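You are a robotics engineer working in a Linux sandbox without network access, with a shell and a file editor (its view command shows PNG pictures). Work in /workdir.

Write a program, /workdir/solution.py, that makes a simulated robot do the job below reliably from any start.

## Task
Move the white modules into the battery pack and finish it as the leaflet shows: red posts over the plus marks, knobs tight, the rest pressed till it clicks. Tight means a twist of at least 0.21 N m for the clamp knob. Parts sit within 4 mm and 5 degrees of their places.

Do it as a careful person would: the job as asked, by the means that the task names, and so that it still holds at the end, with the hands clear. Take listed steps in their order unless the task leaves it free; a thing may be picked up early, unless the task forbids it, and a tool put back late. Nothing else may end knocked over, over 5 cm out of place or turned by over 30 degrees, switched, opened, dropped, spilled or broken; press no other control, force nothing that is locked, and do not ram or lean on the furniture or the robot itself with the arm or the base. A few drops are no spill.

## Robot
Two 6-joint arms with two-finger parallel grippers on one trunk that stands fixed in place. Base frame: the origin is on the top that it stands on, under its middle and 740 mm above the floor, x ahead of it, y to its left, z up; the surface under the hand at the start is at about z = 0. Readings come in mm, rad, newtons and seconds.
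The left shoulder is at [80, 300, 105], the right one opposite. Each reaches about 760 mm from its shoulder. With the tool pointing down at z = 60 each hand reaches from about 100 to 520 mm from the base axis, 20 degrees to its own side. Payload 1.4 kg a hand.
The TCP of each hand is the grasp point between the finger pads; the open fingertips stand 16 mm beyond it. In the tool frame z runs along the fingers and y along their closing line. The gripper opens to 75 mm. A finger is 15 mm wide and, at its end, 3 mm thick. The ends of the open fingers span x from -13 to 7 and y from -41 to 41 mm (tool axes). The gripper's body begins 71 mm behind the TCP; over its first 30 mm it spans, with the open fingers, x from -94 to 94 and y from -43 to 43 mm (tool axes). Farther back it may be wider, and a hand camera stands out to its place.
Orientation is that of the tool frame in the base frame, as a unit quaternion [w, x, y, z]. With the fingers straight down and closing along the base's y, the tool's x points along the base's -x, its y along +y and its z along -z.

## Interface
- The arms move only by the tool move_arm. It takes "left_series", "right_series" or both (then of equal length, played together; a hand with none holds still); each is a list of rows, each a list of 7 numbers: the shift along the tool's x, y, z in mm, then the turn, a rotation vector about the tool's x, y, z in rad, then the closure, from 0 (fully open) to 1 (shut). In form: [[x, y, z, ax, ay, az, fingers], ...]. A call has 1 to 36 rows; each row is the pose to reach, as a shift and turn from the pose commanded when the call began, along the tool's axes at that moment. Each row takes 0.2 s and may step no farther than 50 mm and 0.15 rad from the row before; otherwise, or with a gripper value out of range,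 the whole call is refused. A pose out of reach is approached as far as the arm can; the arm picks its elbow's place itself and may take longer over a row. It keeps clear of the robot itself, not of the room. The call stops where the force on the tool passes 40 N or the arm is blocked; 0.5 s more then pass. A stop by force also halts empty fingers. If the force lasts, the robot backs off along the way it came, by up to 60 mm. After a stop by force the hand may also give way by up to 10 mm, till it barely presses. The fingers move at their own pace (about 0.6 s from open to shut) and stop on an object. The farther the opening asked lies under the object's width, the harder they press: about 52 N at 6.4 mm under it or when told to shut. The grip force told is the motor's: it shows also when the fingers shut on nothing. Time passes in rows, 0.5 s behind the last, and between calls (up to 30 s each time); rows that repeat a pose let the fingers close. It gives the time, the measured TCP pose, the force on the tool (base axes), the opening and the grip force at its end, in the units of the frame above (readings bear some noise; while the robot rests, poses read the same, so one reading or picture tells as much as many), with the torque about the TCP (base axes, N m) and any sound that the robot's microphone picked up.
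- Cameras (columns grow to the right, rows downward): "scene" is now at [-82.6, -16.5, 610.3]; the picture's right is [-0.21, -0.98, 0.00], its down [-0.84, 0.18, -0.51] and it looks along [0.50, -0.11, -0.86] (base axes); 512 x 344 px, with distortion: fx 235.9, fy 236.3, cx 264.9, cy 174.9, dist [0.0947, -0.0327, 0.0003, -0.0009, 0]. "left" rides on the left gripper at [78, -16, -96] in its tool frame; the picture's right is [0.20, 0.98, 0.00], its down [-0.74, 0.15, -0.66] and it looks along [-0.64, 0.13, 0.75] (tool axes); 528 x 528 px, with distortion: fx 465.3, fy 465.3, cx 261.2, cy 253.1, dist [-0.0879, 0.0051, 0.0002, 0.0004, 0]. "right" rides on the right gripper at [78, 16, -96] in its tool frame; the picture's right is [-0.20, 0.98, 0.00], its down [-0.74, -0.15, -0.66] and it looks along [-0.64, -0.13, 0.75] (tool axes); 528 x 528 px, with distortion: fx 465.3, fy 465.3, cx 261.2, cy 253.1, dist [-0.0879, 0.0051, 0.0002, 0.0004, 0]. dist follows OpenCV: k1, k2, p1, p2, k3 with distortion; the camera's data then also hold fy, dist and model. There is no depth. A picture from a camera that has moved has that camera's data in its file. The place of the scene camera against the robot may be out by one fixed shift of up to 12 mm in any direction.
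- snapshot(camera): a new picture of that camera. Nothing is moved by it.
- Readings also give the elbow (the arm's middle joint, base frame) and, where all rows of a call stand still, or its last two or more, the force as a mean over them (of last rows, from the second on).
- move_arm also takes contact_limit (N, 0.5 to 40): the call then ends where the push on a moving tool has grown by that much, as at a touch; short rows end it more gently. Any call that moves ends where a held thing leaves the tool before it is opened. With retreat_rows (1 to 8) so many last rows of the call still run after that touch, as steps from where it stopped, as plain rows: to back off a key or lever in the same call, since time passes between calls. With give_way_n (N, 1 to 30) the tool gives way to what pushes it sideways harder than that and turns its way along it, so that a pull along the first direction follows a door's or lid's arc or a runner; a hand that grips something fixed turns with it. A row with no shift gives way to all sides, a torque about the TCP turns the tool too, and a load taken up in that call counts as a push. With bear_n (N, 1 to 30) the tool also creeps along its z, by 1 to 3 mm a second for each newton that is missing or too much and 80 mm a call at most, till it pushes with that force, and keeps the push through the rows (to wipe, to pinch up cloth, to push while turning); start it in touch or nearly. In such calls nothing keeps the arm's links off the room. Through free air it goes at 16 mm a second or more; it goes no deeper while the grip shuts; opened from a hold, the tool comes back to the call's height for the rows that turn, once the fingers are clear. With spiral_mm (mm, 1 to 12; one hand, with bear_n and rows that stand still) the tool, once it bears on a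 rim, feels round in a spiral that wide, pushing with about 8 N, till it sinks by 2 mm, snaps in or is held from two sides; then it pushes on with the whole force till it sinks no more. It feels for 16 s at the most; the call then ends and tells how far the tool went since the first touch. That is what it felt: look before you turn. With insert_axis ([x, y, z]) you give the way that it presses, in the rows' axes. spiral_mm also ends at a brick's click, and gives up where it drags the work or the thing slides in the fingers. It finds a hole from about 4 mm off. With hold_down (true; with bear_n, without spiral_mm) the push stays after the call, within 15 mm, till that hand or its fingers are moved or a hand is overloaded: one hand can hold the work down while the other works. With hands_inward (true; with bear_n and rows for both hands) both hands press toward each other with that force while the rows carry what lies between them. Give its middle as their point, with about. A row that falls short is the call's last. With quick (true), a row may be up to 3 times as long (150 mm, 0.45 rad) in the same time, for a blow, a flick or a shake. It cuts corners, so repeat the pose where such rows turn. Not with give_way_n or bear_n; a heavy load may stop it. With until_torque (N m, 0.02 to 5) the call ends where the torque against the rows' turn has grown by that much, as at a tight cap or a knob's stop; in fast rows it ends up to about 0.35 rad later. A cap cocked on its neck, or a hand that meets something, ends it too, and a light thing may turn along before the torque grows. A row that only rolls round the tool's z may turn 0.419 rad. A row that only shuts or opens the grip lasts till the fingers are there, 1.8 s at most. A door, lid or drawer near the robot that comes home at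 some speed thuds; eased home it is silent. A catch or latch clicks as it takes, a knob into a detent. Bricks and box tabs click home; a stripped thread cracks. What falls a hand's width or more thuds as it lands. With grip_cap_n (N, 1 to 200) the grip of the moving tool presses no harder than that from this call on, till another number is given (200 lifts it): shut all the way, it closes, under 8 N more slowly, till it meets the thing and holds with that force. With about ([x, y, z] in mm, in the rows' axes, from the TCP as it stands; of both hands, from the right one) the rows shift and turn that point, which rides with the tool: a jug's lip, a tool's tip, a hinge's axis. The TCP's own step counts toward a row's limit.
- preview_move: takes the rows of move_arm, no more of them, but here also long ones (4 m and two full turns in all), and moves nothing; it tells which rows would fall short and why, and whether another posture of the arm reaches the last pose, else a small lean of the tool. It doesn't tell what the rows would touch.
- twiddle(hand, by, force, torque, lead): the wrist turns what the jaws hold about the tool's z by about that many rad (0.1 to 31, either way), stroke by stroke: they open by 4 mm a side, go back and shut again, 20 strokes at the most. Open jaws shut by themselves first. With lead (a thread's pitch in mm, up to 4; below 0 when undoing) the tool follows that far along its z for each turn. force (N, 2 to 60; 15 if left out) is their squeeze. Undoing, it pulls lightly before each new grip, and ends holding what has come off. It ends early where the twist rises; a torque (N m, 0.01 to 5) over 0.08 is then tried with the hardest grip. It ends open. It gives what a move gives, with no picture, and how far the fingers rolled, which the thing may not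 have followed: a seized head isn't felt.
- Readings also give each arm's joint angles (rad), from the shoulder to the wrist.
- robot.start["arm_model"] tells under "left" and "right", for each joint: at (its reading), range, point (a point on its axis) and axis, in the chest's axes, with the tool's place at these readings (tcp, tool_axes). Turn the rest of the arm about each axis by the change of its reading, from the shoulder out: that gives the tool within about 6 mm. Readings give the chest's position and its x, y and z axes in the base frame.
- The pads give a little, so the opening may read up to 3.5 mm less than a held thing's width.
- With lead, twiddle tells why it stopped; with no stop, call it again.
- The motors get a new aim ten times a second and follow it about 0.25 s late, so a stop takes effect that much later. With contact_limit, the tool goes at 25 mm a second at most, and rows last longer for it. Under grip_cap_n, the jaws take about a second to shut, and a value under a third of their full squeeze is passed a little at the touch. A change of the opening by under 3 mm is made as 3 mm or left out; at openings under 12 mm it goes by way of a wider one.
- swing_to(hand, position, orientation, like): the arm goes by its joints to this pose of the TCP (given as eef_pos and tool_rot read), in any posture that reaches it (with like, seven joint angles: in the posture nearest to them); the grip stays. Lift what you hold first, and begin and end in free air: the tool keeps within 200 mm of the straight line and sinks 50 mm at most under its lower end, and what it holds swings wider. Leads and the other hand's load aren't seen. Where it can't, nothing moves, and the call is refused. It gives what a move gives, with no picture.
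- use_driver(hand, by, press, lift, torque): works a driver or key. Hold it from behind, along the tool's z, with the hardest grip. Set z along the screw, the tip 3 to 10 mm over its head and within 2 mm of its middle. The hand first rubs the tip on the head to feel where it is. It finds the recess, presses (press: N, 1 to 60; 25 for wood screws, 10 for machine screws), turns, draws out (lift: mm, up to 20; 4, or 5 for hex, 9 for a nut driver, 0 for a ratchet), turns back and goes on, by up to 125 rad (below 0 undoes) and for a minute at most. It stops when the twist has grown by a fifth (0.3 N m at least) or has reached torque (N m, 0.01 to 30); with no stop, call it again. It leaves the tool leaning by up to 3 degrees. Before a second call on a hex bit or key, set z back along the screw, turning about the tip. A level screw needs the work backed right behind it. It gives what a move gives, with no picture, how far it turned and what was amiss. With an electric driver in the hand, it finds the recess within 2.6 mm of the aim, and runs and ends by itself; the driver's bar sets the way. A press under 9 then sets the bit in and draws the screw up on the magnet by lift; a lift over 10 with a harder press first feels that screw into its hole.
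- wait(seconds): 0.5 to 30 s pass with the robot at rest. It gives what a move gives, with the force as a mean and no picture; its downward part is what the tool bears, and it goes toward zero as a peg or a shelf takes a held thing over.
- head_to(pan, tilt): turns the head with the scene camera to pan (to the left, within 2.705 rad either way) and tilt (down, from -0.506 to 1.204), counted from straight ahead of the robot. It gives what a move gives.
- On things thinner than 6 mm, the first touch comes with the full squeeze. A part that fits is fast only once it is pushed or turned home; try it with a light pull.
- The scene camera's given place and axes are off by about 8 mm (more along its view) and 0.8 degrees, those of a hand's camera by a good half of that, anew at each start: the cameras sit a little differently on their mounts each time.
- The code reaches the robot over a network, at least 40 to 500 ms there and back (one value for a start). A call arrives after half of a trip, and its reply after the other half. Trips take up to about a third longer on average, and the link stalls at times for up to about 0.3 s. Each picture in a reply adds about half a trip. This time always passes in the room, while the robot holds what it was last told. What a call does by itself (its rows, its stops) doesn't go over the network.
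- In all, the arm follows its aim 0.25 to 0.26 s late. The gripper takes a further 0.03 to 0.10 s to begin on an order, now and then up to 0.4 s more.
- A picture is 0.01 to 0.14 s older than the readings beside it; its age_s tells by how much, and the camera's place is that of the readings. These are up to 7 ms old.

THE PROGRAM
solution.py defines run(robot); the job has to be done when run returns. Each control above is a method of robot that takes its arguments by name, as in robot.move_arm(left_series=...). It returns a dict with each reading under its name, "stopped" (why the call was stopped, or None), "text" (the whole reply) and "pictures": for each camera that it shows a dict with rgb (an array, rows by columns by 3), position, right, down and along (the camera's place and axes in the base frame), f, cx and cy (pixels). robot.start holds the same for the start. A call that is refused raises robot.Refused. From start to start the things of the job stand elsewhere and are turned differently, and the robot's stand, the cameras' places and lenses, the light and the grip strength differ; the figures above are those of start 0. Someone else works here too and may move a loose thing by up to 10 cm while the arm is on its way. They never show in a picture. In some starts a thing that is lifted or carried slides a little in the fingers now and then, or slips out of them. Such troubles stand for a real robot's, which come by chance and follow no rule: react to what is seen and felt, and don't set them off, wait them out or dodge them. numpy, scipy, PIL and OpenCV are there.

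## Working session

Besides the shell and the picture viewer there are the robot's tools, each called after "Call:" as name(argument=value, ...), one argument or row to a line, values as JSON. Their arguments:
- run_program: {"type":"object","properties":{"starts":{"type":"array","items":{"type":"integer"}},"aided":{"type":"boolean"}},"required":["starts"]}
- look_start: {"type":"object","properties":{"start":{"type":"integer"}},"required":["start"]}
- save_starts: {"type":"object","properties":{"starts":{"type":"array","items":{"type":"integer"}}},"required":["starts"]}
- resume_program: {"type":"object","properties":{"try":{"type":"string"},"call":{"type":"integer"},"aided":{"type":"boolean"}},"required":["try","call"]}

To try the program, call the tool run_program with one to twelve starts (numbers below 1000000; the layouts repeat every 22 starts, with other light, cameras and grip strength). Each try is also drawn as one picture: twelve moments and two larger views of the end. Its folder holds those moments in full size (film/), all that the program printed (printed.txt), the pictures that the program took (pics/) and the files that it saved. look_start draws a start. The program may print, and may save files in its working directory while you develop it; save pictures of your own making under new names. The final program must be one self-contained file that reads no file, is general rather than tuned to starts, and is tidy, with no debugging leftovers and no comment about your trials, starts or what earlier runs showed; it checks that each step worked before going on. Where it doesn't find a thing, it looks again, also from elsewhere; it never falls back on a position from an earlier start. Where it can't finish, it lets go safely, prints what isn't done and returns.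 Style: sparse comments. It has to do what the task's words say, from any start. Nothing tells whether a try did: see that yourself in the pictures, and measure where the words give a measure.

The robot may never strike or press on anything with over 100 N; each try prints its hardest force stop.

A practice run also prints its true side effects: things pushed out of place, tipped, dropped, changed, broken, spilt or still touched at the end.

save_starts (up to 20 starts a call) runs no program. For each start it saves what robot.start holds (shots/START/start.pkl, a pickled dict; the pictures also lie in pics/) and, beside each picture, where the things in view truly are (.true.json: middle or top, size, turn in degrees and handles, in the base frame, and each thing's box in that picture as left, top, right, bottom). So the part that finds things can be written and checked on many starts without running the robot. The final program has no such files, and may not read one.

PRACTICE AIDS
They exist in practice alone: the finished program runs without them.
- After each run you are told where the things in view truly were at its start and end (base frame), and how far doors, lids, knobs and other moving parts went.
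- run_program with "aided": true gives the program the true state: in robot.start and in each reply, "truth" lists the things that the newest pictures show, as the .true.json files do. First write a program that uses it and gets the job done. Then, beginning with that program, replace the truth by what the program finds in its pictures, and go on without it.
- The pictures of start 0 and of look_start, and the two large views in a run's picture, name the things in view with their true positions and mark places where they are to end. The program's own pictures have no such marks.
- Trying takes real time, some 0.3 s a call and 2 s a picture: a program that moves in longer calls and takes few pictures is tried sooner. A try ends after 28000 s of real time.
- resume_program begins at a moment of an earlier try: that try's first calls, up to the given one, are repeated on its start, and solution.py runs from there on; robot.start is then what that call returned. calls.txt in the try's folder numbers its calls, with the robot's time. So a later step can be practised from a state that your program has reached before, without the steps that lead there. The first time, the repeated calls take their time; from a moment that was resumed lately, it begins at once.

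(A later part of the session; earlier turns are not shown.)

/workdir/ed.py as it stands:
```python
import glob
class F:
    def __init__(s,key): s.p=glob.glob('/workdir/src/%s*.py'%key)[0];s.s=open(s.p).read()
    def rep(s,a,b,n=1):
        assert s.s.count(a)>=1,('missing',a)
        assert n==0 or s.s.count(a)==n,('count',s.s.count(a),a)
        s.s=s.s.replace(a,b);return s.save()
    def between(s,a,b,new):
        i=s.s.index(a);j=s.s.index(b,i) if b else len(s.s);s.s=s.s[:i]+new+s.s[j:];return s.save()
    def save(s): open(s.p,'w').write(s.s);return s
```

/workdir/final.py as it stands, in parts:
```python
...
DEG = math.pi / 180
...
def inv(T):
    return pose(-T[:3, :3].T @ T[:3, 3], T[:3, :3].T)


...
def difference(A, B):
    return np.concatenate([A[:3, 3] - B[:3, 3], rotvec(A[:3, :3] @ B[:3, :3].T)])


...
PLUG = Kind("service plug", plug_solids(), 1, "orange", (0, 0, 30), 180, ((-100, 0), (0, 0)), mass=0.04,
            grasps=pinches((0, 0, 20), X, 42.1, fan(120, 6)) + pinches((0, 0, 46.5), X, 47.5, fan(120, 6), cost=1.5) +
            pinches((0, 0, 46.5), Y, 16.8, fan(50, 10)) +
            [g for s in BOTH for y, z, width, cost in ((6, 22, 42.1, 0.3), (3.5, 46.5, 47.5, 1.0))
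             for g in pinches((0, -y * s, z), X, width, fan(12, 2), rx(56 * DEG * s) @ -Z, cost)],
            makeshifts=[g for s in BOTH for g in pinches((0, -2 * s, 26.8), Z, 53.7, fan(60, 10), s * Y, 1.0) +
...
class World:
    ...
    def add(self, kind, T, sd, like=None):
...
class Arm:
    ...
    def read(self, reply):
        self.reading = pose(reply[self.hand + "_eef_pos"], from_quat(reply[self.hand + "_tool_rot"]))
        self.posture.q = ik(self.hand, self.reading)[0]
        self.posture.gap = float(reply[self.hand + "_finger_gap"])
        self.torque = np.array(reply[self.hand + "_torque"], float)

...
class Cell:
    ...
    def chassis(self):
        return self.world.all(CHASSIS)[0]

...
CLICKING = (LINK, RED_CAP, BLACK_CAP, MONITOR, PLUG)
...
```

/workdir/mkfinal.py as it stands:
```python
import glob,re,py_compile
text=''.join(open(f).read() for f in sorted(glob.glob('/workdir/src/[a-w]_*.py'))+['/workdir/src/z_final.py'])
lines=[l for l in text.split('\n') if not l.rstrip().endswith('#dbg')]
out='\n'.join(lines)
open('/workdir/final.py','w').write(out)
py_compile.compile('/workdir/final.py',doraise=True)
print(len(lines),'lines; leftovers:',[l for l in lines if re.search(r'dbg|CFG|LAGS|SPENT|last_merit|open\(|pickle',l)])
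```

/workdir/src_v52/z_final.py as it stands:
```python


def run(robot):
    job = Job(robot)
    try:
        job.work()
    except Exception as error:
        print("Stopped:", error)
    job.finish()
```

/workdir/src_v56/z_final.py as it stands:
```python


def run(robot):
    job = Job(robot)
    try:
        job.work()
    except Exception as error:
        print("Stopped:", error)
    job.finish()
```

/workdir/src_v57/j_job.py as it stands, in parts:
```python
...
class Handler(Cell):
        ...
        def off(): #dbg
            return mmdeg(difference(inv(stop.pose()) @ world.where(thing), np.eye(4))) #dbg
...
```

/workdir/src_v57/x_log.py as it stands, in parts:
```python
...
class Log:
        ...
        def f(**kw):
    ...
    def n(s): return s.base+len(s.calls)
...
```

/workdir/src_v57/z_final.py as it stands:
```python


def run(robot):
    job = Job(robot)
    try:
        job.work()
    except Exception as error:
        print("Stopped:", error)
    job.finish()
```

```bash
cd /workdir && cat src/j_job.py src/x_run.py
```

```text
# Picking a part up and setting it down.

SLIDES = (spread((0.3, 0.1, 0.3), (0.2, 0.6, 0.2)), spread((4, 0.5, 4), (1, 6, 1)), spread((8, 1, 8), (2, 20, 2)))
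SEATED = spread((0.4, 0.4, 0.3), (0.3, 0.3, 0.3))
TRIES = ((0, 0), (0, 0), (0, 0), (2, 0), (-2, 0), (0, 0), (0, 2), (0, -2), (4, 0), (-4, 0))
FINGERTIPS = np.array([(0, -20, 10), (0, 20, 10)])


def key_points(kind):
    """Points on a part's foot that have to meet their places."""
    reach = {FRAME: (STUD, 0), LINK: (BAY / 2, 0), MODULE: (25, 58), SPACER: (0, 47), MONITOR: (20, 0), PLUG: (15, 0)}.get(kind, (0, 0))
    return np.array([(s * reach[0], s * reach[1], 0) for s in BOTH])


def heading(T):
    return yaw_of(T @ pose(R=ry(math.pi)))


def top_of(thing):
    return apply(thing.T, thing.shape.hull)[:, 2].max()


class Handler(Cell):
    def __init__(self, robot):
        super().__init__(robot)
        self.attempt = None

    @property
    def held(self):
        return next((thing for thing in self.world.things if thing.hand), None)

    def backed_off(self, hand, T, rise):
        """A pose that much higher, backed along the tool as far as the arm's reach allows."""
        back = -T[:3, 2] / max(-T[2, 2], 0.7)
        return self.planner.easiest(hand, [shifted(T, rise * (s * back + (1 - s) * Z)) for s in (1, 0.5, 0, 1.5)])

    def lift(self, hand, rise):
        arm = self.arms[hand]
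        if self.planner.margin(hand, shifted(arm.tool, (0, 0, rise))) > 0.02:
            arm.move(shifted(arm.tool, (0, 0, rise)), 10, touching=True)
        else:
            arm.follow(rows_through(hand, [arm.posture.q, self.planner.raised(hand, arm.posture.q, arm.reading[2, 3] + rise + 6)]),
                       touching=True)

    def sees(self, hand, thing, view):
        """Whether a thing shows about where it is thought to be; it may have tipped or not have gone all the way in."""
        self.eyes.look(hand, view)
        doubt = spread((4, 4, 2), (6, 6, 4) if thing.kind in (MONITOR, PLUG) or thing.dropped and thing.loose else (1.5, 1.5, 4))
        was = thing.T #dbg
        seen = thing in self.world.things and \
            self.world.best_fit(hand, view, thing, (0 * doubt, doubt), -thing.T[:3, :3] @ thing.shape.middle)
        if seen and thing.kind is FRAME:
            self.eyes.find_ends(hand, view, thing)
        if not seen or self.world.last_merit < 0.4 or angle_between(was, thing.T) > 3 * DEG or np.linalg.norm((was - thing.T)[:3, 3]) > 2.5: dbg('sees', seen, seen and '%.2f' % self.world.last_merit, mmdeg(difference(thing.T, was))) #dbg
        return seen

    def see_target(self, hand, thing, sd, surely=True):
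        self.world.loosen(thing.at, sd)
        view = self.eyes.take(hand)
        if self.sees(hand, thing, view):
            self.mind_way_up(hand, view, thing)
        elif surely or thing not in self.world.things or self.eyes.shown(hand, view, thing)[0] > 0.4:
            self.eyes.lose(thing)
            raise Trouble(f"the {thing} is not where it was")

    def mind_way_up(self, hand, view, thing):
        if self.eyes.is_upended(hand, view, thing):
            raise Slip(f"the {thing} is the other way up")

    def see_load(self, thing, others=()):
        """Fits the held thing, which may have slid, and the things that it is to meet; gives those of them that fit."""
        hand, helper = thing.hand, self.arms[thing.hand].other.hand
        if not self.arms[hand].holds(thing.width):
            raise Slip(f"the {thing} has slipped")
        view = self.eyes.take(hand)
        was = thing.T #dbg
        seen = self.world.best_fit(hand, view, thing, SLIDES, thing.T[:3, 3])
        if self.world.last_merit < 0.4 or np.linalg.norm(apply(thing.T, thing.shape.middle) - apply(was, thing.shape.middle)) > 2.5 or angle_between(was, thing.T) > 3 * DEG: dbg('load %.2f' % self.world.last_merit, mmdeg(difference(thing.T, was))) #dbg
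        fitted = self.eyes.track(hand, view, others)
        if seen:
            self.mind_way_up(hand, view, thing)
        if helper not in self.parked:
            was = inv(self.chassis.T) @ self.world.where(thing) #dbg
            view = self.eyes.take(helper)
            self.eyes.track(helper, view, others)
            if self.world.best_fit(helper, view, thing, (SLIDES[0] * (not seen), *SLIDES[1:]), thing.T[:3, 3]):
                seen = True
                self.mind_way_up(helper, view, thing)
            if thing.kind is FRAME:
                self.eyes.find_ends(helper, view, thing)
            dbg('helper %.2f' % self.world.last_merit, mmdeg(difference(inv(self.chassis.T) @ self.world.where(thing), was))) #dbg
        thing.unseen = 0 if seen else thing.unseen + 1
        return fitted

    def bring_helper(self, thing):
        """Sets the other hand's camera where it sees the held thing from another side."""
        helper = self.arms[thing.hand].other.hand
        points = apply(self.world.where(thing), key_points(thing.kind))
        target = min(points, key=lambda point: np.linalg.norm(point - arm_foot(helper)))
        across = math.atan2(*self.world.tool(thing.hand)[1::-1, 1]) - math.atan2(*(target - arm_foot(helper))[1::-1])
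        views = (self.planner.view_pose(helper, target, distance, wrap(across, math.pi)) for distance in (230, 400))
        T = next((T for T in views if T is not None), None)
        if CFG.get('nohelper'): T = None #dbg
        if T is not None:
            self.parked.discard(helper)
            with contextlib.suppress(NoWay):
                self.go(helper, self.arms[helper].joints_for(T))

    def take_hold(self, thing, hand, grasp):
        arm = self.take_up(hand)

        def tool_at(rise=0.0):
            return self.backed_off(hand, thing.T @ grasp.entry, rise)

        self.attempt = (hand, tool_at())
        gap = self.planner.opening(hand, tool_at(), grasp.span, self.planner.obstacles(without=thing))[0]
        dbg('pick', thing, hand, 'lean %.0f gap %.0f' % (math.acos(-tool_at()[2, 2]) / DEG, gap), thing.T[:3, 3], '' if grasp in thing.kind.grasps else 'MAKESHIFT %s %.0f' % (apply(grasp.T, (0, 0, 10)), angle_between(grasp.T, grasp.entry) / DEG)) #dbg
        depth = top_of(thing) - apply(tool_at(), (0, 0, 16))[2]
        arm.closure = 1 - gap / FULL_GAP
        self.travel(hand, tool_at(depth + 35))
        self.see_target(hand, thing, spread((2, 2, 0), (0, 0, 2)), surely=False)
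        arm.move(tool_at(depth + 6))
        self.see_target(hand, thing, spread((0.5, 0.5, 0), (0, 0, 0.5)))
        arm.settle(tool_at(depth + 6), FINGERTIPS, 0.3 * (gap - grasp.span), 3)
        arm.move(tool_at(), 10)
        self.eyes.track(hand, self.eyes.take(hand), [thing])
        if arm.miss(tool_at(), FINGERTIPS) > 7 or not arm.settle(tool_at(), FINGERTIPS, 1.3, 3) < 4:
            raise Trouble(f"the fingers do not get round the {thing}")
        off = mmdeg(difference(inv(tool_at()) @ arm.tool, np.eye(4))) #dbg
        arm.grip(0)
        dbg('at grasp', off, 'gap', arm.posture.gap, grasp.width) #dbg

    def draw_nearer(self, thing, hand, grasp, shift):
        arm = self.arms[hand]
        self.take_hold(thing, hand, grasp)
        before = arm.tool
        arm.move(shifted(before, shift), 8, touching=True)
        arm.grip(min(grasp.span + 14, FULL_GAP))
        thing.T = shifted(thing.T, (arm.tool - before)[:3, 3] * (1, 1, 0))
        arm.move(shifted(arm.tool, 55 * -arm.tool[:3, 2]), 10, touching=True)
        self.see_target(hand, thing, spread((12, 12, 0), (0, 0, 12)))

    def pick(self, thing, hand, grasp):
        arm, world, rise = self.arms[hand], self.world, self.planner.clear_rise(thing, thing.T)
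        self.take_hold(thing, hand, grasp)
        if not arm.holds(grasp.width):
            world.loosen(thing.at, spread((4, 4, 0), (0, 0, 6)))
            raise Trouble(f"the {thing} was missed")
        world.attach(thing, hand, grasp)
        if grasp not in thing.kind.grasps:
            world.loosen(thing.at, spread((2, 0.5, 2), (3, 4, 3)), thing.T[:3, 3])
            thing.setbacks, rise = 1, rise + 15
        self.lift(hand, rise)
        self.see_load(thing)

    def height_over(self, thing, stop):
        return apply(inv(stop.pose()) @ self.world.where(thing), key_points(thing.kind))[:, 2].max()

    def enter(self, thing, stop, has_entered):
        """Lowers the held thing onto a stop, looking and aiming anew till it has gone in."""
        hand, world = thing.hand, self.world
        arm = self.take_up(hand)
        beside = [stop.base] + [t for t in world.things if stop.seat and t.kind.mass and not t.loose] if stop.base else []

        def tool_at(rise):
            return stop.pose(rise) @ inv(thing.T)

        def hover():
            self.travel(hand, tool_at(self.planner.clear_rise(thing, stop.pose()) + 8))
            return self.see_load(thing, beside)

        def mind_hold():
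            room = self.planner.opening(hand, tool_at(0), thing.width, self.planner.obstacles())[1]
            if room < -2 or self.planner.margin(hand, tool_at(0)) < 0.01:
                raise Trouble(f"the {thing} has shifted in the fingers")
            if stop.base and thing.unseen > 2:
                raise Trouble(f"the {thing} does not hang as it should")

        def off(): #dbg
            return mmdeg(difference(inv(stop.pose()) @ world.where(thing), np.eye(4))) #dbg
        dbg('put', thing, stop.seat and stop.seat.local[:3, 3], 'lean %.0f' % (math.acos(-tool_at(0)[2, 2]) / DEG), stop.pose()[:3, 3]) #dbg
        self.attempt = (hand, tool_at(0))
        world.shake(beside, 0.7)
        if not hover() and beside:
            dbg('BASE NOT SEEN') #dbg
            self.regain(beside)
            hover()
        if thing.kind is FRAME:
            self.bring_helper(thing)
            self.see_load(thing, beside)
            arm.move(tool_at(self.height_over(thing, stop)), 10)
        arm.push_at = apply(thing.T, thing.shape.middle)
        deep, wide = stop.mouth > 30, self.chassis.T[:3, 0] * (stop.seat.wide if stop.seat else 0)
        for attempt, (ahead, aside) in enumerate(TRIES):
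            mind_hold()
            aim = rz(heading(arm.tool) + math.pi / 2 * deep) @ (ahead, aside, 0) * (0.7 if thing.kind is FRAME else 1)
            arm.move(shifted(tool_at(stop.mouth + 5), aim + wide), 10)
            if attempt == (0 if stop.cost or thing.kind is PLUG and stop.base or thing.unseen else 1):
                self.bring_helper(thing)
            self.see_load(thing, beside)
            mind_hold()
            if stop.base:
                arm.settle(shifted(tool_at(stop.mouth + 3), aim + wide), apply(thing.T, key_points(thing.kind)), 0.8)
            over = off() #dbg
            if deep:
                arm.move(shifted(tool_at(stop.mouth - 12), aim + wide), 6, touching=True)
                dbg('mouth', off()) #dbg
                if self.height_over(thing, stop) > stop.mouth - 6:
                    continue
                if wide.any():
                    arm.move(shifted(tool_at(stop.mouth - 18), aim), 6, touching=True)
            arm.sounds.clear()
            arm.move(shifted(tool_at(-1), aim), 6, push=3)
            dbg('over', over, 'down', off(), arm.sounds) #dbg
            if has_entered():
                return
        raise Trouble(f"the {thing} does not go in")

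    def put(self, thing, stop):
        self.enter(thing, stop, lambda: not stop.base or self.height_over(thing, stop) < min(stop.mouth - 3, 8))
        self.let_go(thing, stop)
        if thing.unseen:
            self.eyes.lose(thing)

    def let_go(self, thing, stop):
        hand, world = thing.hand, self.world
        arm = self.take_up(hand)
        gap = self.planner.opening(hand, arm.tool, thing.width, self.planner.obstacles())[0]
        if stop.seat:
            world.detach(thing, stop.pose(), SEATED, world.place(stop.base))
            thing.loose = False
        elif stop.base:
            world.detach(thing, stop.pose(), 2 * SEATED, world.place(stop.base))
        else:
            off = difference(world.where(thing), stop.pose()) * (1, 1, 0, 0, 0, 1)
            world.detach(thing, nudged(stop.pose(), off), spread((2, 2, 0.3), (0.5, 0.5, 2)), world.place(thing))
        arm.relax()
        arm.grip(gap)
        if arm.posture.gap < gap - 4:
            dbg('OPENING BLOCKED', gap, arm.posture.gap) #dbg
            arm.grip(max(arm.posture.gap - 3, thing.width + 3))
        arm.move(self.backed_off(hand, arm.tool, top_of(thing) - apply(arm.tool, (0, 0, 16))[2] + 25), 10)

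    def recover(self):
        """After a mishap: finds out what the hands still hold, and lifts them clear."""
        for hand, arm in self.arms.items():
            thing = arm.posture.held
            if hand in self.parked:
                continue
            if thing and not arm.holds(thing.width):
                self.world.detach(thing, self.world.where(thing), SEATED, None)
                self.eyes.lose(thing)
            with contextlib.suppress(Trouble):
                if arm.push:
                    arm.relax()
                if arm.closure == 1 and not arm.posture.held:
                    arm.grip(arm.posture.gap + 12)
                load = arm.posture.held
                lowest = apply(self.world.where(load), load.shape.hull)[:, 2].min() if load else arm.tool[2, 3] - 16
                if lowest < 115:
                    self.lift(hand, 125 - lowest)
def run(robot):
    robot=LOG[0]=Log(robot);t0=time.time()
    try:
        if robot.start['t']>0:
            job=load('/workdir/runs/%s/ck_%d.pkl'%tuple(CFG['from']),robot);robot.base=CFG['from'][1]
            fresh=Job(robot)
            for k,v in vars(fresh).items(): job.__dict__.setdefault(k,v)
            for h in HANDS:
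                for k,v in vars(fresh.arms[h]).items(): job.arms[h].__dict__.setdefault(k,v)
            for a,b in zip(sum(job.steps,[]),sum(fresh.steps,[])): a.__dict__.update({k:v for k,v in vars(b).items() if k not in ('thing','fast','turns','meant')});a.__dict__.setdefault('turns',0);a.__dict__.setdefault('fast',a.thing is not None)
            job.eyes.__dict__.setdefault('last_seen',{})
            for t in job.world.things: t.__dict__.setdefault('setbacks',0)
        else: job=Job(robot)
        if CFG.get('exp'): exec(open('/workdir/'+CFG['exp']).read(),dict(globals(),job=job,robot=robot))
        else: job.work();job.finish()
    except Enough: pass
    except Exception: dbg(''.join(l for l in traceback.format_exc().splitlines(True) if l.startswith('  File') or not l.startswith(' '))); print(traceback.format_exc().splitlines()[-1])
    print(robot.n,'calls %.0fs'%(time.time()-t0),{k:int(v) for k,v in SPENT.items()})
    dump(job,'ck_end.pkl')
    robot.save()
```

```bash
cd /workdir && export OMP_NUM_THREADS=1 OPENBLAS_NUM_THREADS=1 && python - <<'E'
from ed import F
F('k').rep('''        off, slack = difference(inv(self.chassis.T) @ seat.thing.T, seat.meant), seat.kind in CLICKING and not seat.fast
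''','''        off = difference(inv(self.chassis.T) @ seat.thing.T, seat.meant)
        shift, tilt = (8.5, 22) if seat.kind in CLICKING and not seat.fast else (6, 8) if seat.kind is PLUG else (3.5, 4)
''')
F('k').rep('''< 3.5 + 5 * slack and np.linalg.norm(off[3:5]) < (4 + 18 * slack) * DEG''','''< shift and np.linalg.norm(off[3:5]) < tilt * DEG''')
E
python mkfinal.py; python -m pyflakes final.py 2>&1 | head; sed -n 1,420p final.py
```

```text
2895 lines; leftovers: []
python3.13: No module named pyflakes
import collections
import contextlib
import functools
import itertools
import math
import numpy as np
import cv2
from scipy.spatial import ConvexHull
from scipy.spatial.transform import Rotation

HANDS = ("left", "right")
SIDE = {"left": 1.0, "right": -1.0}
DEG = math.pi / 180


def rot(v):
    return cv2.Rodrigues(np.asarray(v, float).reshape(3, 1))[0]


def rotvec(R):
    return Rotation.from_matrix(R).as_rotvec()


def rx(a):
    c, s = math.cos(a), math.sin(a)
    return np.array([[1, 0, 0], [0, c, -s], [0, s, c]])


def ry(a):
    c, s = math.cos(a), math.sin(a)
    return np.array([[c, 0, s], [0, 1, 0], [-s, 0, c]])


def rz(a):
    c, s = math.cos(a), math.sin(a)
    return np.array([[c, -s, 0], [s, c, 0], [0, 0, 1]])


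def pose(p=(0, 0, 0), R=None):
    T = np.eye(4)
    T[:3, 3] = p
    if R is not None:
        T[:3, :3] = R
    return T


def flat(x, y, yaw, z=0.0):
    return pose((x, y, z), rz(yaw))


def inv(T):
    return pose(-T[:3, :3].T @ T[:3, 3], T[:3, :3].T)


def apply(T, P):
    return np.asarray(P, float) @ T[:3, :3].T + T[:3, 3]


def shifted(T, d):
    return pose(T[:3, 3] + d, T[:3, :3])


def yaw_of(T):
    return math.atan2(T[1, 0] - T[0, 1], T[0, 0] + T[1, 1])


def wrap(a, period=2 * math.pi):
    return (a + period / 2) % period - period / 2


def unit(v):
    v = np.asarray(v, float)
    return v / (np.linalg.norm(v) + 1e-12)


def angle_between(A, B):
    return math.acos(min(1.0, max(-1.0, (np.trace(A[:3, :3].T @ B[:3, :3]) - 1) / 2)))


def blend(A, B, s):
    return pose(A[:3, 3] + s * (B[:3, 3] - A[:3, 3]), A[:3, :3] @ rot(s * rotvec(A[:3, :3].T @ B[:3, :3])))


def cross_matrix(v):
    return np.array([[0, -v[2], v[1]], [v[2], 0, -v[0]], [-v[1], v[0], 0]])


def nudged(T, d):
    """T shifted by d[:3] and turned about its own origin by d[3:], both in the outer frame's axes."""
    return pose(T[:3, 3] + d[:3], rot(d[3:]) @ T[:3, :3])


def difference(A, B):
    return np.concatenate([A[:3, 3] - B[:3, 3], rotvec(A[:3, :3] @ B[:3, :3].T)])


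def lever(r):
    """Carries a shift and turn over to a point r farther on."""
    M = np.eye(6)
    M[:3, 3:] = -cross_matrix(r)
    return M


def both_turned(R):
    return np.kron(np.eye(2), R[:3, :3])


def spread(shift, turn):
    return np.concatenate([np.broadcast_to(shift, 3), np.broadcast_to(turn, 3) * DEG])


def from_quat(q):
    return Rotation.from_quat([q[1], q[2], q[3], q[0]]).as_matrix()


def to_quat(R):
    x, y, z, w = Rotation.from_matrix(R).as_quat()
    return [float(w), float(x), float(y), float(z)]


# Arm kinematics. Joints: pan, shoulder, elbow, wrist pitch, wrist yaw, roll; signs as for the right arm.

UPPER, FORE, FORE_BEND, WRIST = 264.0, math.hypot(245, 60), math.atan2(60, 245), 74.0
TOOL = np.array([44.0, 0.0, 166.3])
JOINTS = ((2, (0, 0, 105)), (1, (20, 0, 0)), (1, (0, 0, UPPER)), (1, (-60, 0, 245)), (0, (0, 0, WRIST)), (2, (0, 0, 0)))
Q_LOW = np.array([-2.58, -1.535, 0.035, -1.535, -1.535, -2.059])
Q_HIGH = np.array([2.58, 2.059, 3.054, 1.535, 1.535, 2.059])
LEAST_ELBOW = 0.435
LINK_MASSES = ((1, (0, 0, 132), 1.47), (2, (-54, 0, 121), 0.98), (3, (-40, 0, 55), 0.47), (4, (0, 0, 35), 0.4),
               (5, (5, 0, 85), 0.65))


def arm_foot(hand):
    return np.array([60.0, 300.0 * SIDE[hand], 0.0])


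def joints_of(hand, read):
    s = -SIDE[hand]
    return np.array([s * read[0], read[1], read[3], read[4], s * (read[5] - math.pi / 2), s * read[6]])


def joints_as_read(hand, q):
    s = -SIDE[hand]
    return [float(v) for v in (s * q[0], q[1], 0, q[2], q[3], s * q[4] + math.pi / 2, s * q[5])]


def chain(hand, q):
    """The frames of the six joints and of the tool, for one posture or many."""
    frames, T, c, s = [], pose(arm_foot(hand)), np.cos(q), np.sin(q)
    for k, (axis, origin) in enumerate(JOINTS):
        i, j = (axis + 1) % 3, (axis + 2) % 3
        step = np.zeros(c.shape[:-1] + (4, 4)) + pose(origin)
        step[..., i, i] = step[..., j, j] = c[..., k]
        step[..., j, i], step[..., i, j] = s[..., k], -s[..., k]
        T = T @ step
        frames.append(T)
    return frames + [T @ pose(TOOL)]


def fk(hand, q):
    return chain(hand, q)[-1]


def jacobian(frames):
    axes = np.array([F[:3, axis] for F, (axis, _) in zip(frames, JOINTS)])
    return np.hstack([np.cross(axes, frames[-1][:3, 3] - np.array([F[:3, 3] for F in frames[:6]])), axes]).T


def torque_of(frames, point, force):
    """The joint torques (N m) of a force on the tool."""
    return jacobian(frames).T @ np.concatenate([force, np.cross(point - frames[-1][:3, 3], force)]) / 1000


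def own_weight(frames):
    J, torque = jacobian(frames), np.zeros(6)
    for k, centre, mass in LINK_MASSES:
        r, f = apply(frames[k], centre) - frames[-1][:3, 3], -9.81e-3 * mass
        torque[:k + 1] += f * (J[2] + r[1] * J[3] - r[0] * J[4])[:k + 1]
    return torque


def ik(hand, T, offset=0.0):
    """Joint angles, less an offset, for tool poses, and how far (rad) they stay inside the arm's limits."""
    R = T[..., :3, :3]
    x, y, z = np.moveaxis(T[..., :3, 3] - R @ TOOL - arm_foot(hand), -1, 0)
    pan = np.arctan2(y, x)
    c, s = np.cos(pan)[..., None], np.sin(pan)[..., None]
    ahead, aside = c * R[..., 0, :] + s * R[..., 1, :], c * R[..., 1, :] - s * R[..., 0, :]
    pitch = np.arctan2(ahead[..., 2], R[..., 2, 2]) % (2 * math.pi)
    r, h = np.hypot(x, y) - 20 - WRIST * np.sin(pitch), z - 105 - WRIST * np.cos(pitch)
    span = (r * r + h * h - UPPER ** 2 - FORE ** 2) / (2 * UPPER * FORE)
    bend = np.arccos(np.clip(span, -1, 1))
    shoulder = np.arctan2(r, h) - np.arctan2(FORE * np.sin(bend), UPPER + FORE * np.cos(bend))
    elbow = bend + FORE_BEND
    q = np.stack([pan, shoulder, elbow, pitch - shoulder - elbow, -np.arcsin(np.clip(aside[..., 2], -1, 1)),
                  np.arctan2(aside[..., 0], aside[..., 1])], -1) - offset
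    stretch = 0.5 * (bend - 0.3) - np.maximum(span - 1, 0)
    return q, np.minimum(np.minimum(q - Q_LOW, Q_HIGH - q).min(-1), stretch)


def within_limits(q, spare=0.0):
    return np.clip(q, np.where(np.arange(6) == 2, LEAST_ELBOW, Q_LOW) + spare, Q_HIGH - spare)


def reach(hand, T):
    """Joint angles for a tool pose; where it is out of reach, the tool leans so that its fingers still get there."""
    q, weights = ik(hand, T)[0], np.repeat([1.0, 50.0], 3)
    for _ in range(0 if np.array_equal(q, within_limits(q, 0.02)) else 8):
        free, q = np.ones(6, bool), within_limits(q, 0.02)
        frames = chain(hand, q)
        for _ in range(3):
            J = weights[:, None] * jacobian(frames) * free
            step = np.linalg.solve(J.T @ J + 100 * np.eye(6), J.T @ (weights * difference(T, frames[-1])))
            free &= np.abs(within_limits(q + 1e-3 * step, 0.02) - q) > 5e-4 * np.abs(step)
        q = q + np.clip(step, -0.15, 0.15)
    return within_limits(q, 0.02)


def down(yaw, lean=0.0):
    """Tool axes for fingers pointing down, the camera behind them looking toward yaw, the tips leaning that way."""
    return rz(yaw) @ ry(math.pi - lean)


# Shapes: unions of convex solids, each lofted through rings of corners.

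# name: hue (deg), its half width, least and most saturation, least and most brightness (the table's is 1)
COLOURS = {
    "any": (0, 180, 0, 9, 0, 9),
    "table": (141, 10, 0.21, 0.46, 0.3, 1.7),
    "sky": (158, 8, 0.62, 2.5, 0.55, 2.0),
    "orange": (-41, 13, 0.55, 2.5, 0.4, 1.9),
    "red": (3, 10, 0.5, 2.5, 0.4, 1.6),
    "green": (-159, 17, 0.48, 2.5, 0.25, 1.4),
    "brass": (-78, 10, 0.38, 1.2, 0.45, 1.9),
    "copper": (-36, 14, 0.28, 1.0, 0.35, 1.9),
    "white": (0, 180, 0, 0.09, 0.65, 3.0),
    "paper": (0, 180, 0, 0.17, 0.9, 3.0),
    "steel": (0, 180, 0, 0.08, 0.65, 3.0),
    "shiny": (0, 180, 0, 0.18, 0.25, 3.0),
    "dark": (0, 180, 0, 0.17, 0.0, 0.75),
}
COLOUR_NAMES = list(COLOURS)
ANY, TABLE = 0, 1
METALS = [COLOUR_NAMES.index(name) for name in ("brass", "copper")]
SHADE = np.array([{"dark": -1, "white": 1, "steel": 1}.get(name, 0) for name in COLOURS])


class Solid:
    def __init__(self, rings, colour, rims=True, ribs=True, edges=True, bulk=True):
        """rims, ribs: whether the creases along and across the rings show; bulk: whether things can run into it."""
        rings = np.asarray(rings, float)
        m, n = rings.shape[:2]
        self.corners = rings.reshape(-1, 3)
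        self.colour, self.bulk = COLOUR_NAMES.index(colour), bulk
        k = np.arange(n)
        nxt = (k + 1) % n
        sides = np.cross(rings[1:, nxt] - rings[:-1], rings[1:] - rings[:-1, nxt]).reshape(-1, 3)
        ends = [np.cross(r, r[nxt]).sum(0) for r in (rings[0], rings[-1])]
        normals = np.vstack([sides, ends])
        normals /= np.linalg.norm(normals, axis=1, keepdims=True)
        on = np.vstack([rings[:-1].reshape(-1, 3), rings[0, 0], rings[-1, 0]])
        normals *= np.sign(np.sum(normals * (on - self.corners.mean(0)), axis=1, keepdims=True))
        self.planes = np.column_stack([normals, np.sum(normals * on, axis=1)])
        low, top, rows = (m - 1) * n, (m - 1) * n + 1, []
        thin = np.linalg.norm(rings[-1, 0] - rings[0, 0]) < 0.2
        for j in range(m - 1 if thin else 0, m):
            rows += [(j * n + i, j * n + nxt[i], (j - 1) * n + i if j else low, j * n + i if j < m - 1 else top, rims)
                     for i in k]
        for j in range(0 if thin else m - 1):
            rows += [(j * n + i, (j + 1) * n + i, j * n + (i - 1) % n, j * n + i, ribs) for i in k]
        self.wires = np.array(rows, int)[:, :2]
        self.edges = np.array(rows if edges else [], int).reshape(-1, 5)

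    def moved(self, T):
        self.corners = apply(T, self.corners)
        normals = self.planes[:, :3] @ T[:3, :3].T
        self.planes = np.column_stack([normals, self.planes[:, 3] + normals @ T[:3, 3]])
        return self


def oblong(x0, x1, y0, y1, z, cut=0.0):
    if cut:
        return [(x0 + cut, y0, z), (x1 - cut, y0, z), (x1, y0 + cut, z), (x1, y1 - cut, z),
                (x1 - cut, y1, z), (x0 + cut, y1, z), (x0, y1 - cut, z), (x0, y0 + cut, z)]
    return [(x0, y0, z), (x1, y0, z), (x1, y1, z), (x0, y1, z)]


def box(x, y, hx, hy, z0, z1, colour, bevel=0.0, **kw):
    rings = [oblong(x - hx, x + hx, y - hy, y + hy, z) for z in (z0, z1 - bevel)]
    if bevel:
        rings.append(oblong(x - hx + bevel, x + hx - bevel, y - hy + bevel, y + hy - bevel, z1))
    return Solid(rings, colour, **kw)


def pillow(x, y, hx, hy, z0, z1, colour, radius, **kw):
    c = 0.586 * radius
    rings = [oblong(x - hx + i, x + hx - i, y - hy + i, y + hy - i, z, c - 0.586 * i)
             for z, i in ((z0, c), (z0 + c, 0), (z1 - c, 0), (z1, c))]
    return Solid(rings, colour, rims=False, ribs=False, **kw)


def turned(x, y, profile, colour, n=16, **kw):
    a = np.arange(n) * 2 * math.pi / n
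    grow = 1.0 if n < 12 else 2 / (1 + math.cos(math.pi / n))
    rings = [np.column_stack([x + grow * r * np.cos(a), y + grow * r * np.sin(a), z + 0 * a]) for r, z in profile]
    return Solid(rings, colour, **{"ribs": False, **kw})


def mark(x, y, hx, hy, z, colour):
    return box(x, y, hx, hy, z - 0.05, z + 0.05, colour, bulk=False)


def dot(x, y, r, z, colour):
    return turned(x, y, ((r, z - 0.05), (r, z + 0.05)), colour, bulk=False)


def socket(x, y, hx, hy, wall, z0, z1, colour, bevel=1.5):
    walls = []
    for s in (-1, 1):
        for outer, inner in (((x + s * hx, y, 0, hy), (-s * wall, 0)), ((x, y + s * hy, hx, 0), (0, -s * wall))):
            cx, cy, ax, ay = outer
            rings = []
            for z, part in ((z0, 1.0), (z1 - bevel, 1.0), (z1, 1 - bevel / wall)):
                xs = sorted((cx - ax, cx + ax + part * inner[0]))
                ys = sorted((cy - ay, cy + ay + part * inner[1]))
                rings.append(oblong(*xs, *ys, z))
            walls.append(Solid(rings, colour))
    return walls


class Shape:
    def __init__(self, solids):
        self.solids = solids
        corner_at = np.cumsum([0] + [len(s.corners) for s in solids])
        face_at = np.cumsum([0] + [len(s.planes) for s in solids])
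        self.corners = np.vstack([s.corners for s in solids])
        self.planes = np.vstack([s.planes for s in solids])
        self.solid_of_face = np.repeat(np.arange(len(solids)), np.diff(face_at))
        self.edges = np.vstack([s.edges + (c, c, f, f, 0) for s, c, f in zip(solids, corner_at, face_at)])
        self.colours = np.array([s.colour for s in solids])
        self.low, self.high = self.corners.min(0), self.corners.max(0)
        self.middle = (self.low + self.high) / 2
        self.radius = float(np.linalg.norm(self.corners - self.middle, axis=1).max())
        self.hull = self.corners[ConvexHull(self.corners).vertices]

    def cast(self, eye, rays):
        """For rays from eye (shape's frame): the inverse depth of the first hit, 0 for a miss, and its solid."""
        den = self.planes[:, 3] - self.planes[:, :3] @ eye
        den[np.abs(den) < 1e-3] = 1e-3
        slopes = (self.planes[:, :3] / den[:, None]).astype(np.float32)
        rays = rays.astype(np.float32)
        front = den < 0
        ids, first = np.unique(self.solid_of_face[front], return_index=True)
        back = ~front & np.isin(self.solid_of_face, ids)
        if not len(ids):
            return np.zeros(len(rays)), np.zeros(len(rays), int)
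        enter = np.minimum.reduceat(slopes[front] @ rays.T, first)
        leave = np.maximum.reduceat(slopes[back] @ rays.T, np.unique(self.solid_of_face[back], return_index=True)[1])
        enter[enter < np.maximum(leave, 0)] = 0
        best = enter.argmax(0)
        return enter[best, np.arange(len(rays))], ids[best]

    def body(self):
        """Points along the edges of the bulky solids, these solids' planes, and where each solid's planes begin."""
        solids, points = [s for s in self.solids if s.bulk], []
        for solid in solids:
            for a, b in solid.corners[solid.wires]:
                points.append(np.linspace(a, b, int(np.linalg.norm(b - a) / 7) + 2))
        points = np.vstack(points)
        points = points[np.unique(np.round(points / 1.5), axis=0, return_index=True)[1]]
        return points, np.vstack([s.planes for s in solids]), np.cumsum([0] + [len(s.planes) for s in solids[:-1]])

    def skin(self):
        """Points on the surface, from its middle and denser where a colour is rare; the way each faces, and its colour."""
        size, rng, found = self.high - self.low, np.random.default_rng(0), []
        areas = size.prod() / size
        for axis, side in itertools.product(range(3), (-1, 1)):
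            normal = side * np.eye(3)[axis]
            eye = self.middle + 3000 * normal
            rays = self.low + size * rng.random((int(2000 * areas[axis] / areas.sum()), 3)) - eye
            near, solid = self.cast(eye, rays)
            found += [(*(eye + ray / w - self.middle), *normal, self.colours[k]) for ray, w, k in zip(rays, near, solid) if w > 0]
        found = np.array([row for row in found if row[6] != ANY], np.float32)
        chances = np.bincount(found[:, 6].astype(int))[found[:, 6].astype(int)] ** -0.5
        found = rng.choice(found, 220, replace=False, p=chances / chances.sum())
        return found[:, :3], found[:, 3:6], found[:, 6].astype(int)

    def distance(self, P, most):
        """At most the distance from the nearest of these points; below 0 for one inside."""
        P = P[np.all((P > self.low - most) & (P < self.high + most), axis=1)]
        if not len(P):
            return most
        _, planes, first = self.body
        return min(most, np.maximum.reduceat(planes[:, :3] @ P.T - planes[:, 3:], first).min())


def gap_between(a, A, b, B, most):
    if np.linalg.norm(apply(A, a.middle) - apply(B, b.middle)) > a.radius + b.radius + most:
        return most
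    M = inv(A) @ B
    hull = apply(M, b.hull)
    if np.any(hull.min(0) > a.high + most) or np.any(hull.max(0) < a.low - most):
        return most
    return min(a.distance(apply(M, b.body[0]), most), b.distance(apply(inv(M), a.body[0]), most))


# The robot. A finger, in the tool's frame: height, least and greatest x, inner and outer face.

FINGER = ((16.0, -5.7, 6.0, 0.0, 2.9), (-11.4, -30.3, 6.2, 0.85, 7.7), (-52.0, -53.5, 6.3, 2.0, 24.5),
          (-71.0, -94.0, 8.0, 2.0, 25.0))
ARM_BOXES = ([(5, 46, 44, -105, 35)], [(0, 32, 38, -30, 295)], [(-25, 58, 40, -36, 110), (-55, 34, 34, 110, 278)],
             [(0, 38, 38, -30, 105), (-62, 34, 30, 30, 104)], [(0, 36, 36, -30, 30)], [(0, 36, 36, 0, 70)],
             [(0, 98, 66, -125, -66), (-20, 30, 42, -66, 16)])
LINKS, BERTHS = ([Shape([box(x, 0, hx + more, hy + more, z0 - more, z1 + more, "any", edges=False) for x, hx, hy, z0, z1 in boxes])
                  for boxes in ARM_BOXES[:count]] for count, more in ((6, 0), (7, 20)))
TRUNK = Shape([turned(0, 0, ((58, 0), (58, 14)), "any", edges=False), box(0, 0, 36, 36, 0, 40, "any", edges=False),
               Solid([oblong(x - 26, x + 26, -26, 26, z) for x, z in ((0, 0), (-160, 560))], "any", edges=False)] +
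              [box(60, y, 40, hy, 0, z, "any", edges=False) for y in (-300, 300) for hy, z in ((104, 5), (40, 60))])
```

```bash
cd /workdir && export OMP_NUM_THREADS=1 OPENBLAS_NUM_THREADS=1 && cat > lint.py <<'E'
import ast,symtable,builtins,sys,re,collections
src=open('final.py').read()
top=symtable.symtable(src,'final.py','exec')
glob={s.get_name() for s in top.get_symbols() if s.is_assigned() or s.is_imported() or s.is_namespace()}
used=set()
def walk(t):
    for s in t.get_symbols():
        if s.is_global() and s.is_referenced():
            used.add(s.get_name())
            if s.get_name() not in glob and not hasattr(builtins,s.get_name()): print('UNDEFINED',s.get_name(),'in',t.get_name(),t.get_lineno())
        if t.get_type()=='function' and s.is_local() and not s.is_referenced() and not s.get_name().startswith(('_','.')):
            def inner(t,n): return any(any(x.get_name()==n and x.is_free() for x in c.get_symbols()) or inner(c,n) for c in t.get_children())
            if not inner(t,s.get_name()): print('unused local',s.get_name(),'in',t.get_name(),t.get_lineno())
    for c in t.get_children(): walk(c)
walk(top)
print('unused globals',sorted(glob-used))
tree=ast.parse(src)
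loads=collections.Counter(n.attr for n in ast.walk(tree) if isinstance(n,ast.Attribute) and isinstance(n.ctx,ast.Load))
stores=collections.Counter(n.attr for n in ast.walk(tree) if isinstance(n,ast.Attribute) and isinstance(n.ctx,ast.Store))
print('attrs stored never read',[a for a in stores if a not in loads])
meths=[f.name for c in ast.walk(tree) if isinstance(c,ast.ClassDef) for f in c.body if isinstance(f,ast.FunctionDef)]
print('methods never used',[m for m in meths if m not in loads and not m.startswith('__')])
print('read never stored',sorted(a for a in loads if a not in stores and a not in meths and not any(hasattr(o,a) for o in (__import__('numpy'),__import__('numpy').ndarray,__import__('math'),__import__('cv2'),list,dict,set,str,__import__('numpy').linalg))))
print('comments:');[print(i+1,l) for i,l in enumerate(src.split('\n')) if '#' in l]
print('prints:');[print(i+1,l) for i,l in enumerate(src.split('\n')) if 'print(' in l]
print('longest',max(len(l) for l in src.split('\n')))
E
python lint.py
```

```text
unused local rims in __init__ 249
unused local ribs in __init__ 249
unused local low in __init__ 249
unused local top in __init__ 249
unused local j in __init__ 249
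unused local x in pillow 295
unused local y in pillow 295
unused local hx in pillow 295
unused local hy in pillow 295
unused local x in turned 302
unused local y in turned 302
unused local a in turned 302
unused local grow in turned 302
unused local more in genexpr 416
unused local gap in finger_solids 435
unused local s in finger_solids 435
unused local rings in finger_solids 435
unused local z in all_round 570
unused local width in all_round 570
unused local leans in all_round 570
unused local y in all_round 570
unused local cost in all_round 570
unused local across in steep 587
unused local width in steep 587
unused local toward in steep 587
unused local leans in steep 587
unused local kind in all 926
unused local solid in match 1204
unused local centre in guess 1244
unused local y0 in strip 1260
unused local y1 in strip 1260
unused local least in guesses 1282
unused local fallen in guesses 1282
unused local rests in guesses 1282
unused local usual in __init__ 1294
unused local area in perches 1337
unused local order in perches 1337
unused local self in missing 1442
unused local view in track 1468
unused local turn in orient 1504
unused local without in is_vacant 1588
unused local vague in is_vacant 1588
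unused local self in line 1798
unused local without in obstacles 1883
unused local shape in room_for 1894
unused local T in room_for 1894
unused local self in raised 1932
unused local low in detours 1944
unused local tuck in detours 1944
unused local h in detours 1944
unused local up in drag 2043
unused local hand in rows_through 2171
unused local a in rows_through 2171
unused local b in rows_through 2171
unused local self in nearer_hand 2218
unused local reach in key_points 2321
unused local rise in backed_off 2344
unused local back in backed_off 2344
unused local self in clicked 2615
unused local obstacles in press_home 2683
unused local tools in press_home 2683
unused local fitted in wind 2755
unused globals ['joints_of', 'run']
attrs stored never read ['edge']
methods never used []
read never stored ['Refused', 'as_matrix', 'as_quat', 'as_rotvec', 'cached_property', 'choice', 'default_rng', 'from_euler', 'from_matrix', 'from_quat', 'from_rotvec', 'grasp', 'head_to', 'integers', 'islice', 'lru_cache', 'namedtuple', 'partial', 'product', 'reduceat', 'snapshot', 'start', 'stop', 'suppress', 'tools', 'uniform', 'vertices']
comments:
121 # Arm kinematics. Joints: pan, shoulder, elbow, wrist pitch, wrist yaw, roll; signs as for the right arm.
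224 # Shapes: unions of convex solids, each lofted through rings of corners.
226 # name: hue (deg), its half width, least and most saturation, least and most brightness (the table's is 1)
409 # The robot. A finger, in the tool's frame: height, least and greatest x, inner and outer face.
424 # The room that the robot itself keeps clear: balls about the hand (centre, radius), and rods (ends, radius).
454 # The parts, upright, with the origin in the middle of the foot.
659 # Pictures, and the edges that a shape shows in them.
875 # What is believed about the arms' errors, the cameras and the things: one Kalman filter.
1163 # Finding things in a picture by their colours.
1618 # Driving an arm: its joints are soft and stick, so each is led by what it is expected to trail.
1827 # Planning: room for the arm, paths, and the grasps and stopovers that bring a part to its place.
2183 # Both arms and the cameras together: getting about, and finding what is on the table.
2313 # Picking a part up and setting it down.
2558 # The job: the leaflet's steps, in their order.
prints:
2864                 print("Mishap:", trouble)
2885         print("Not done: " + ", ".join(left) if left else "The pack is finished.")
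2893         print("Stopped:", error)
longest 156
```

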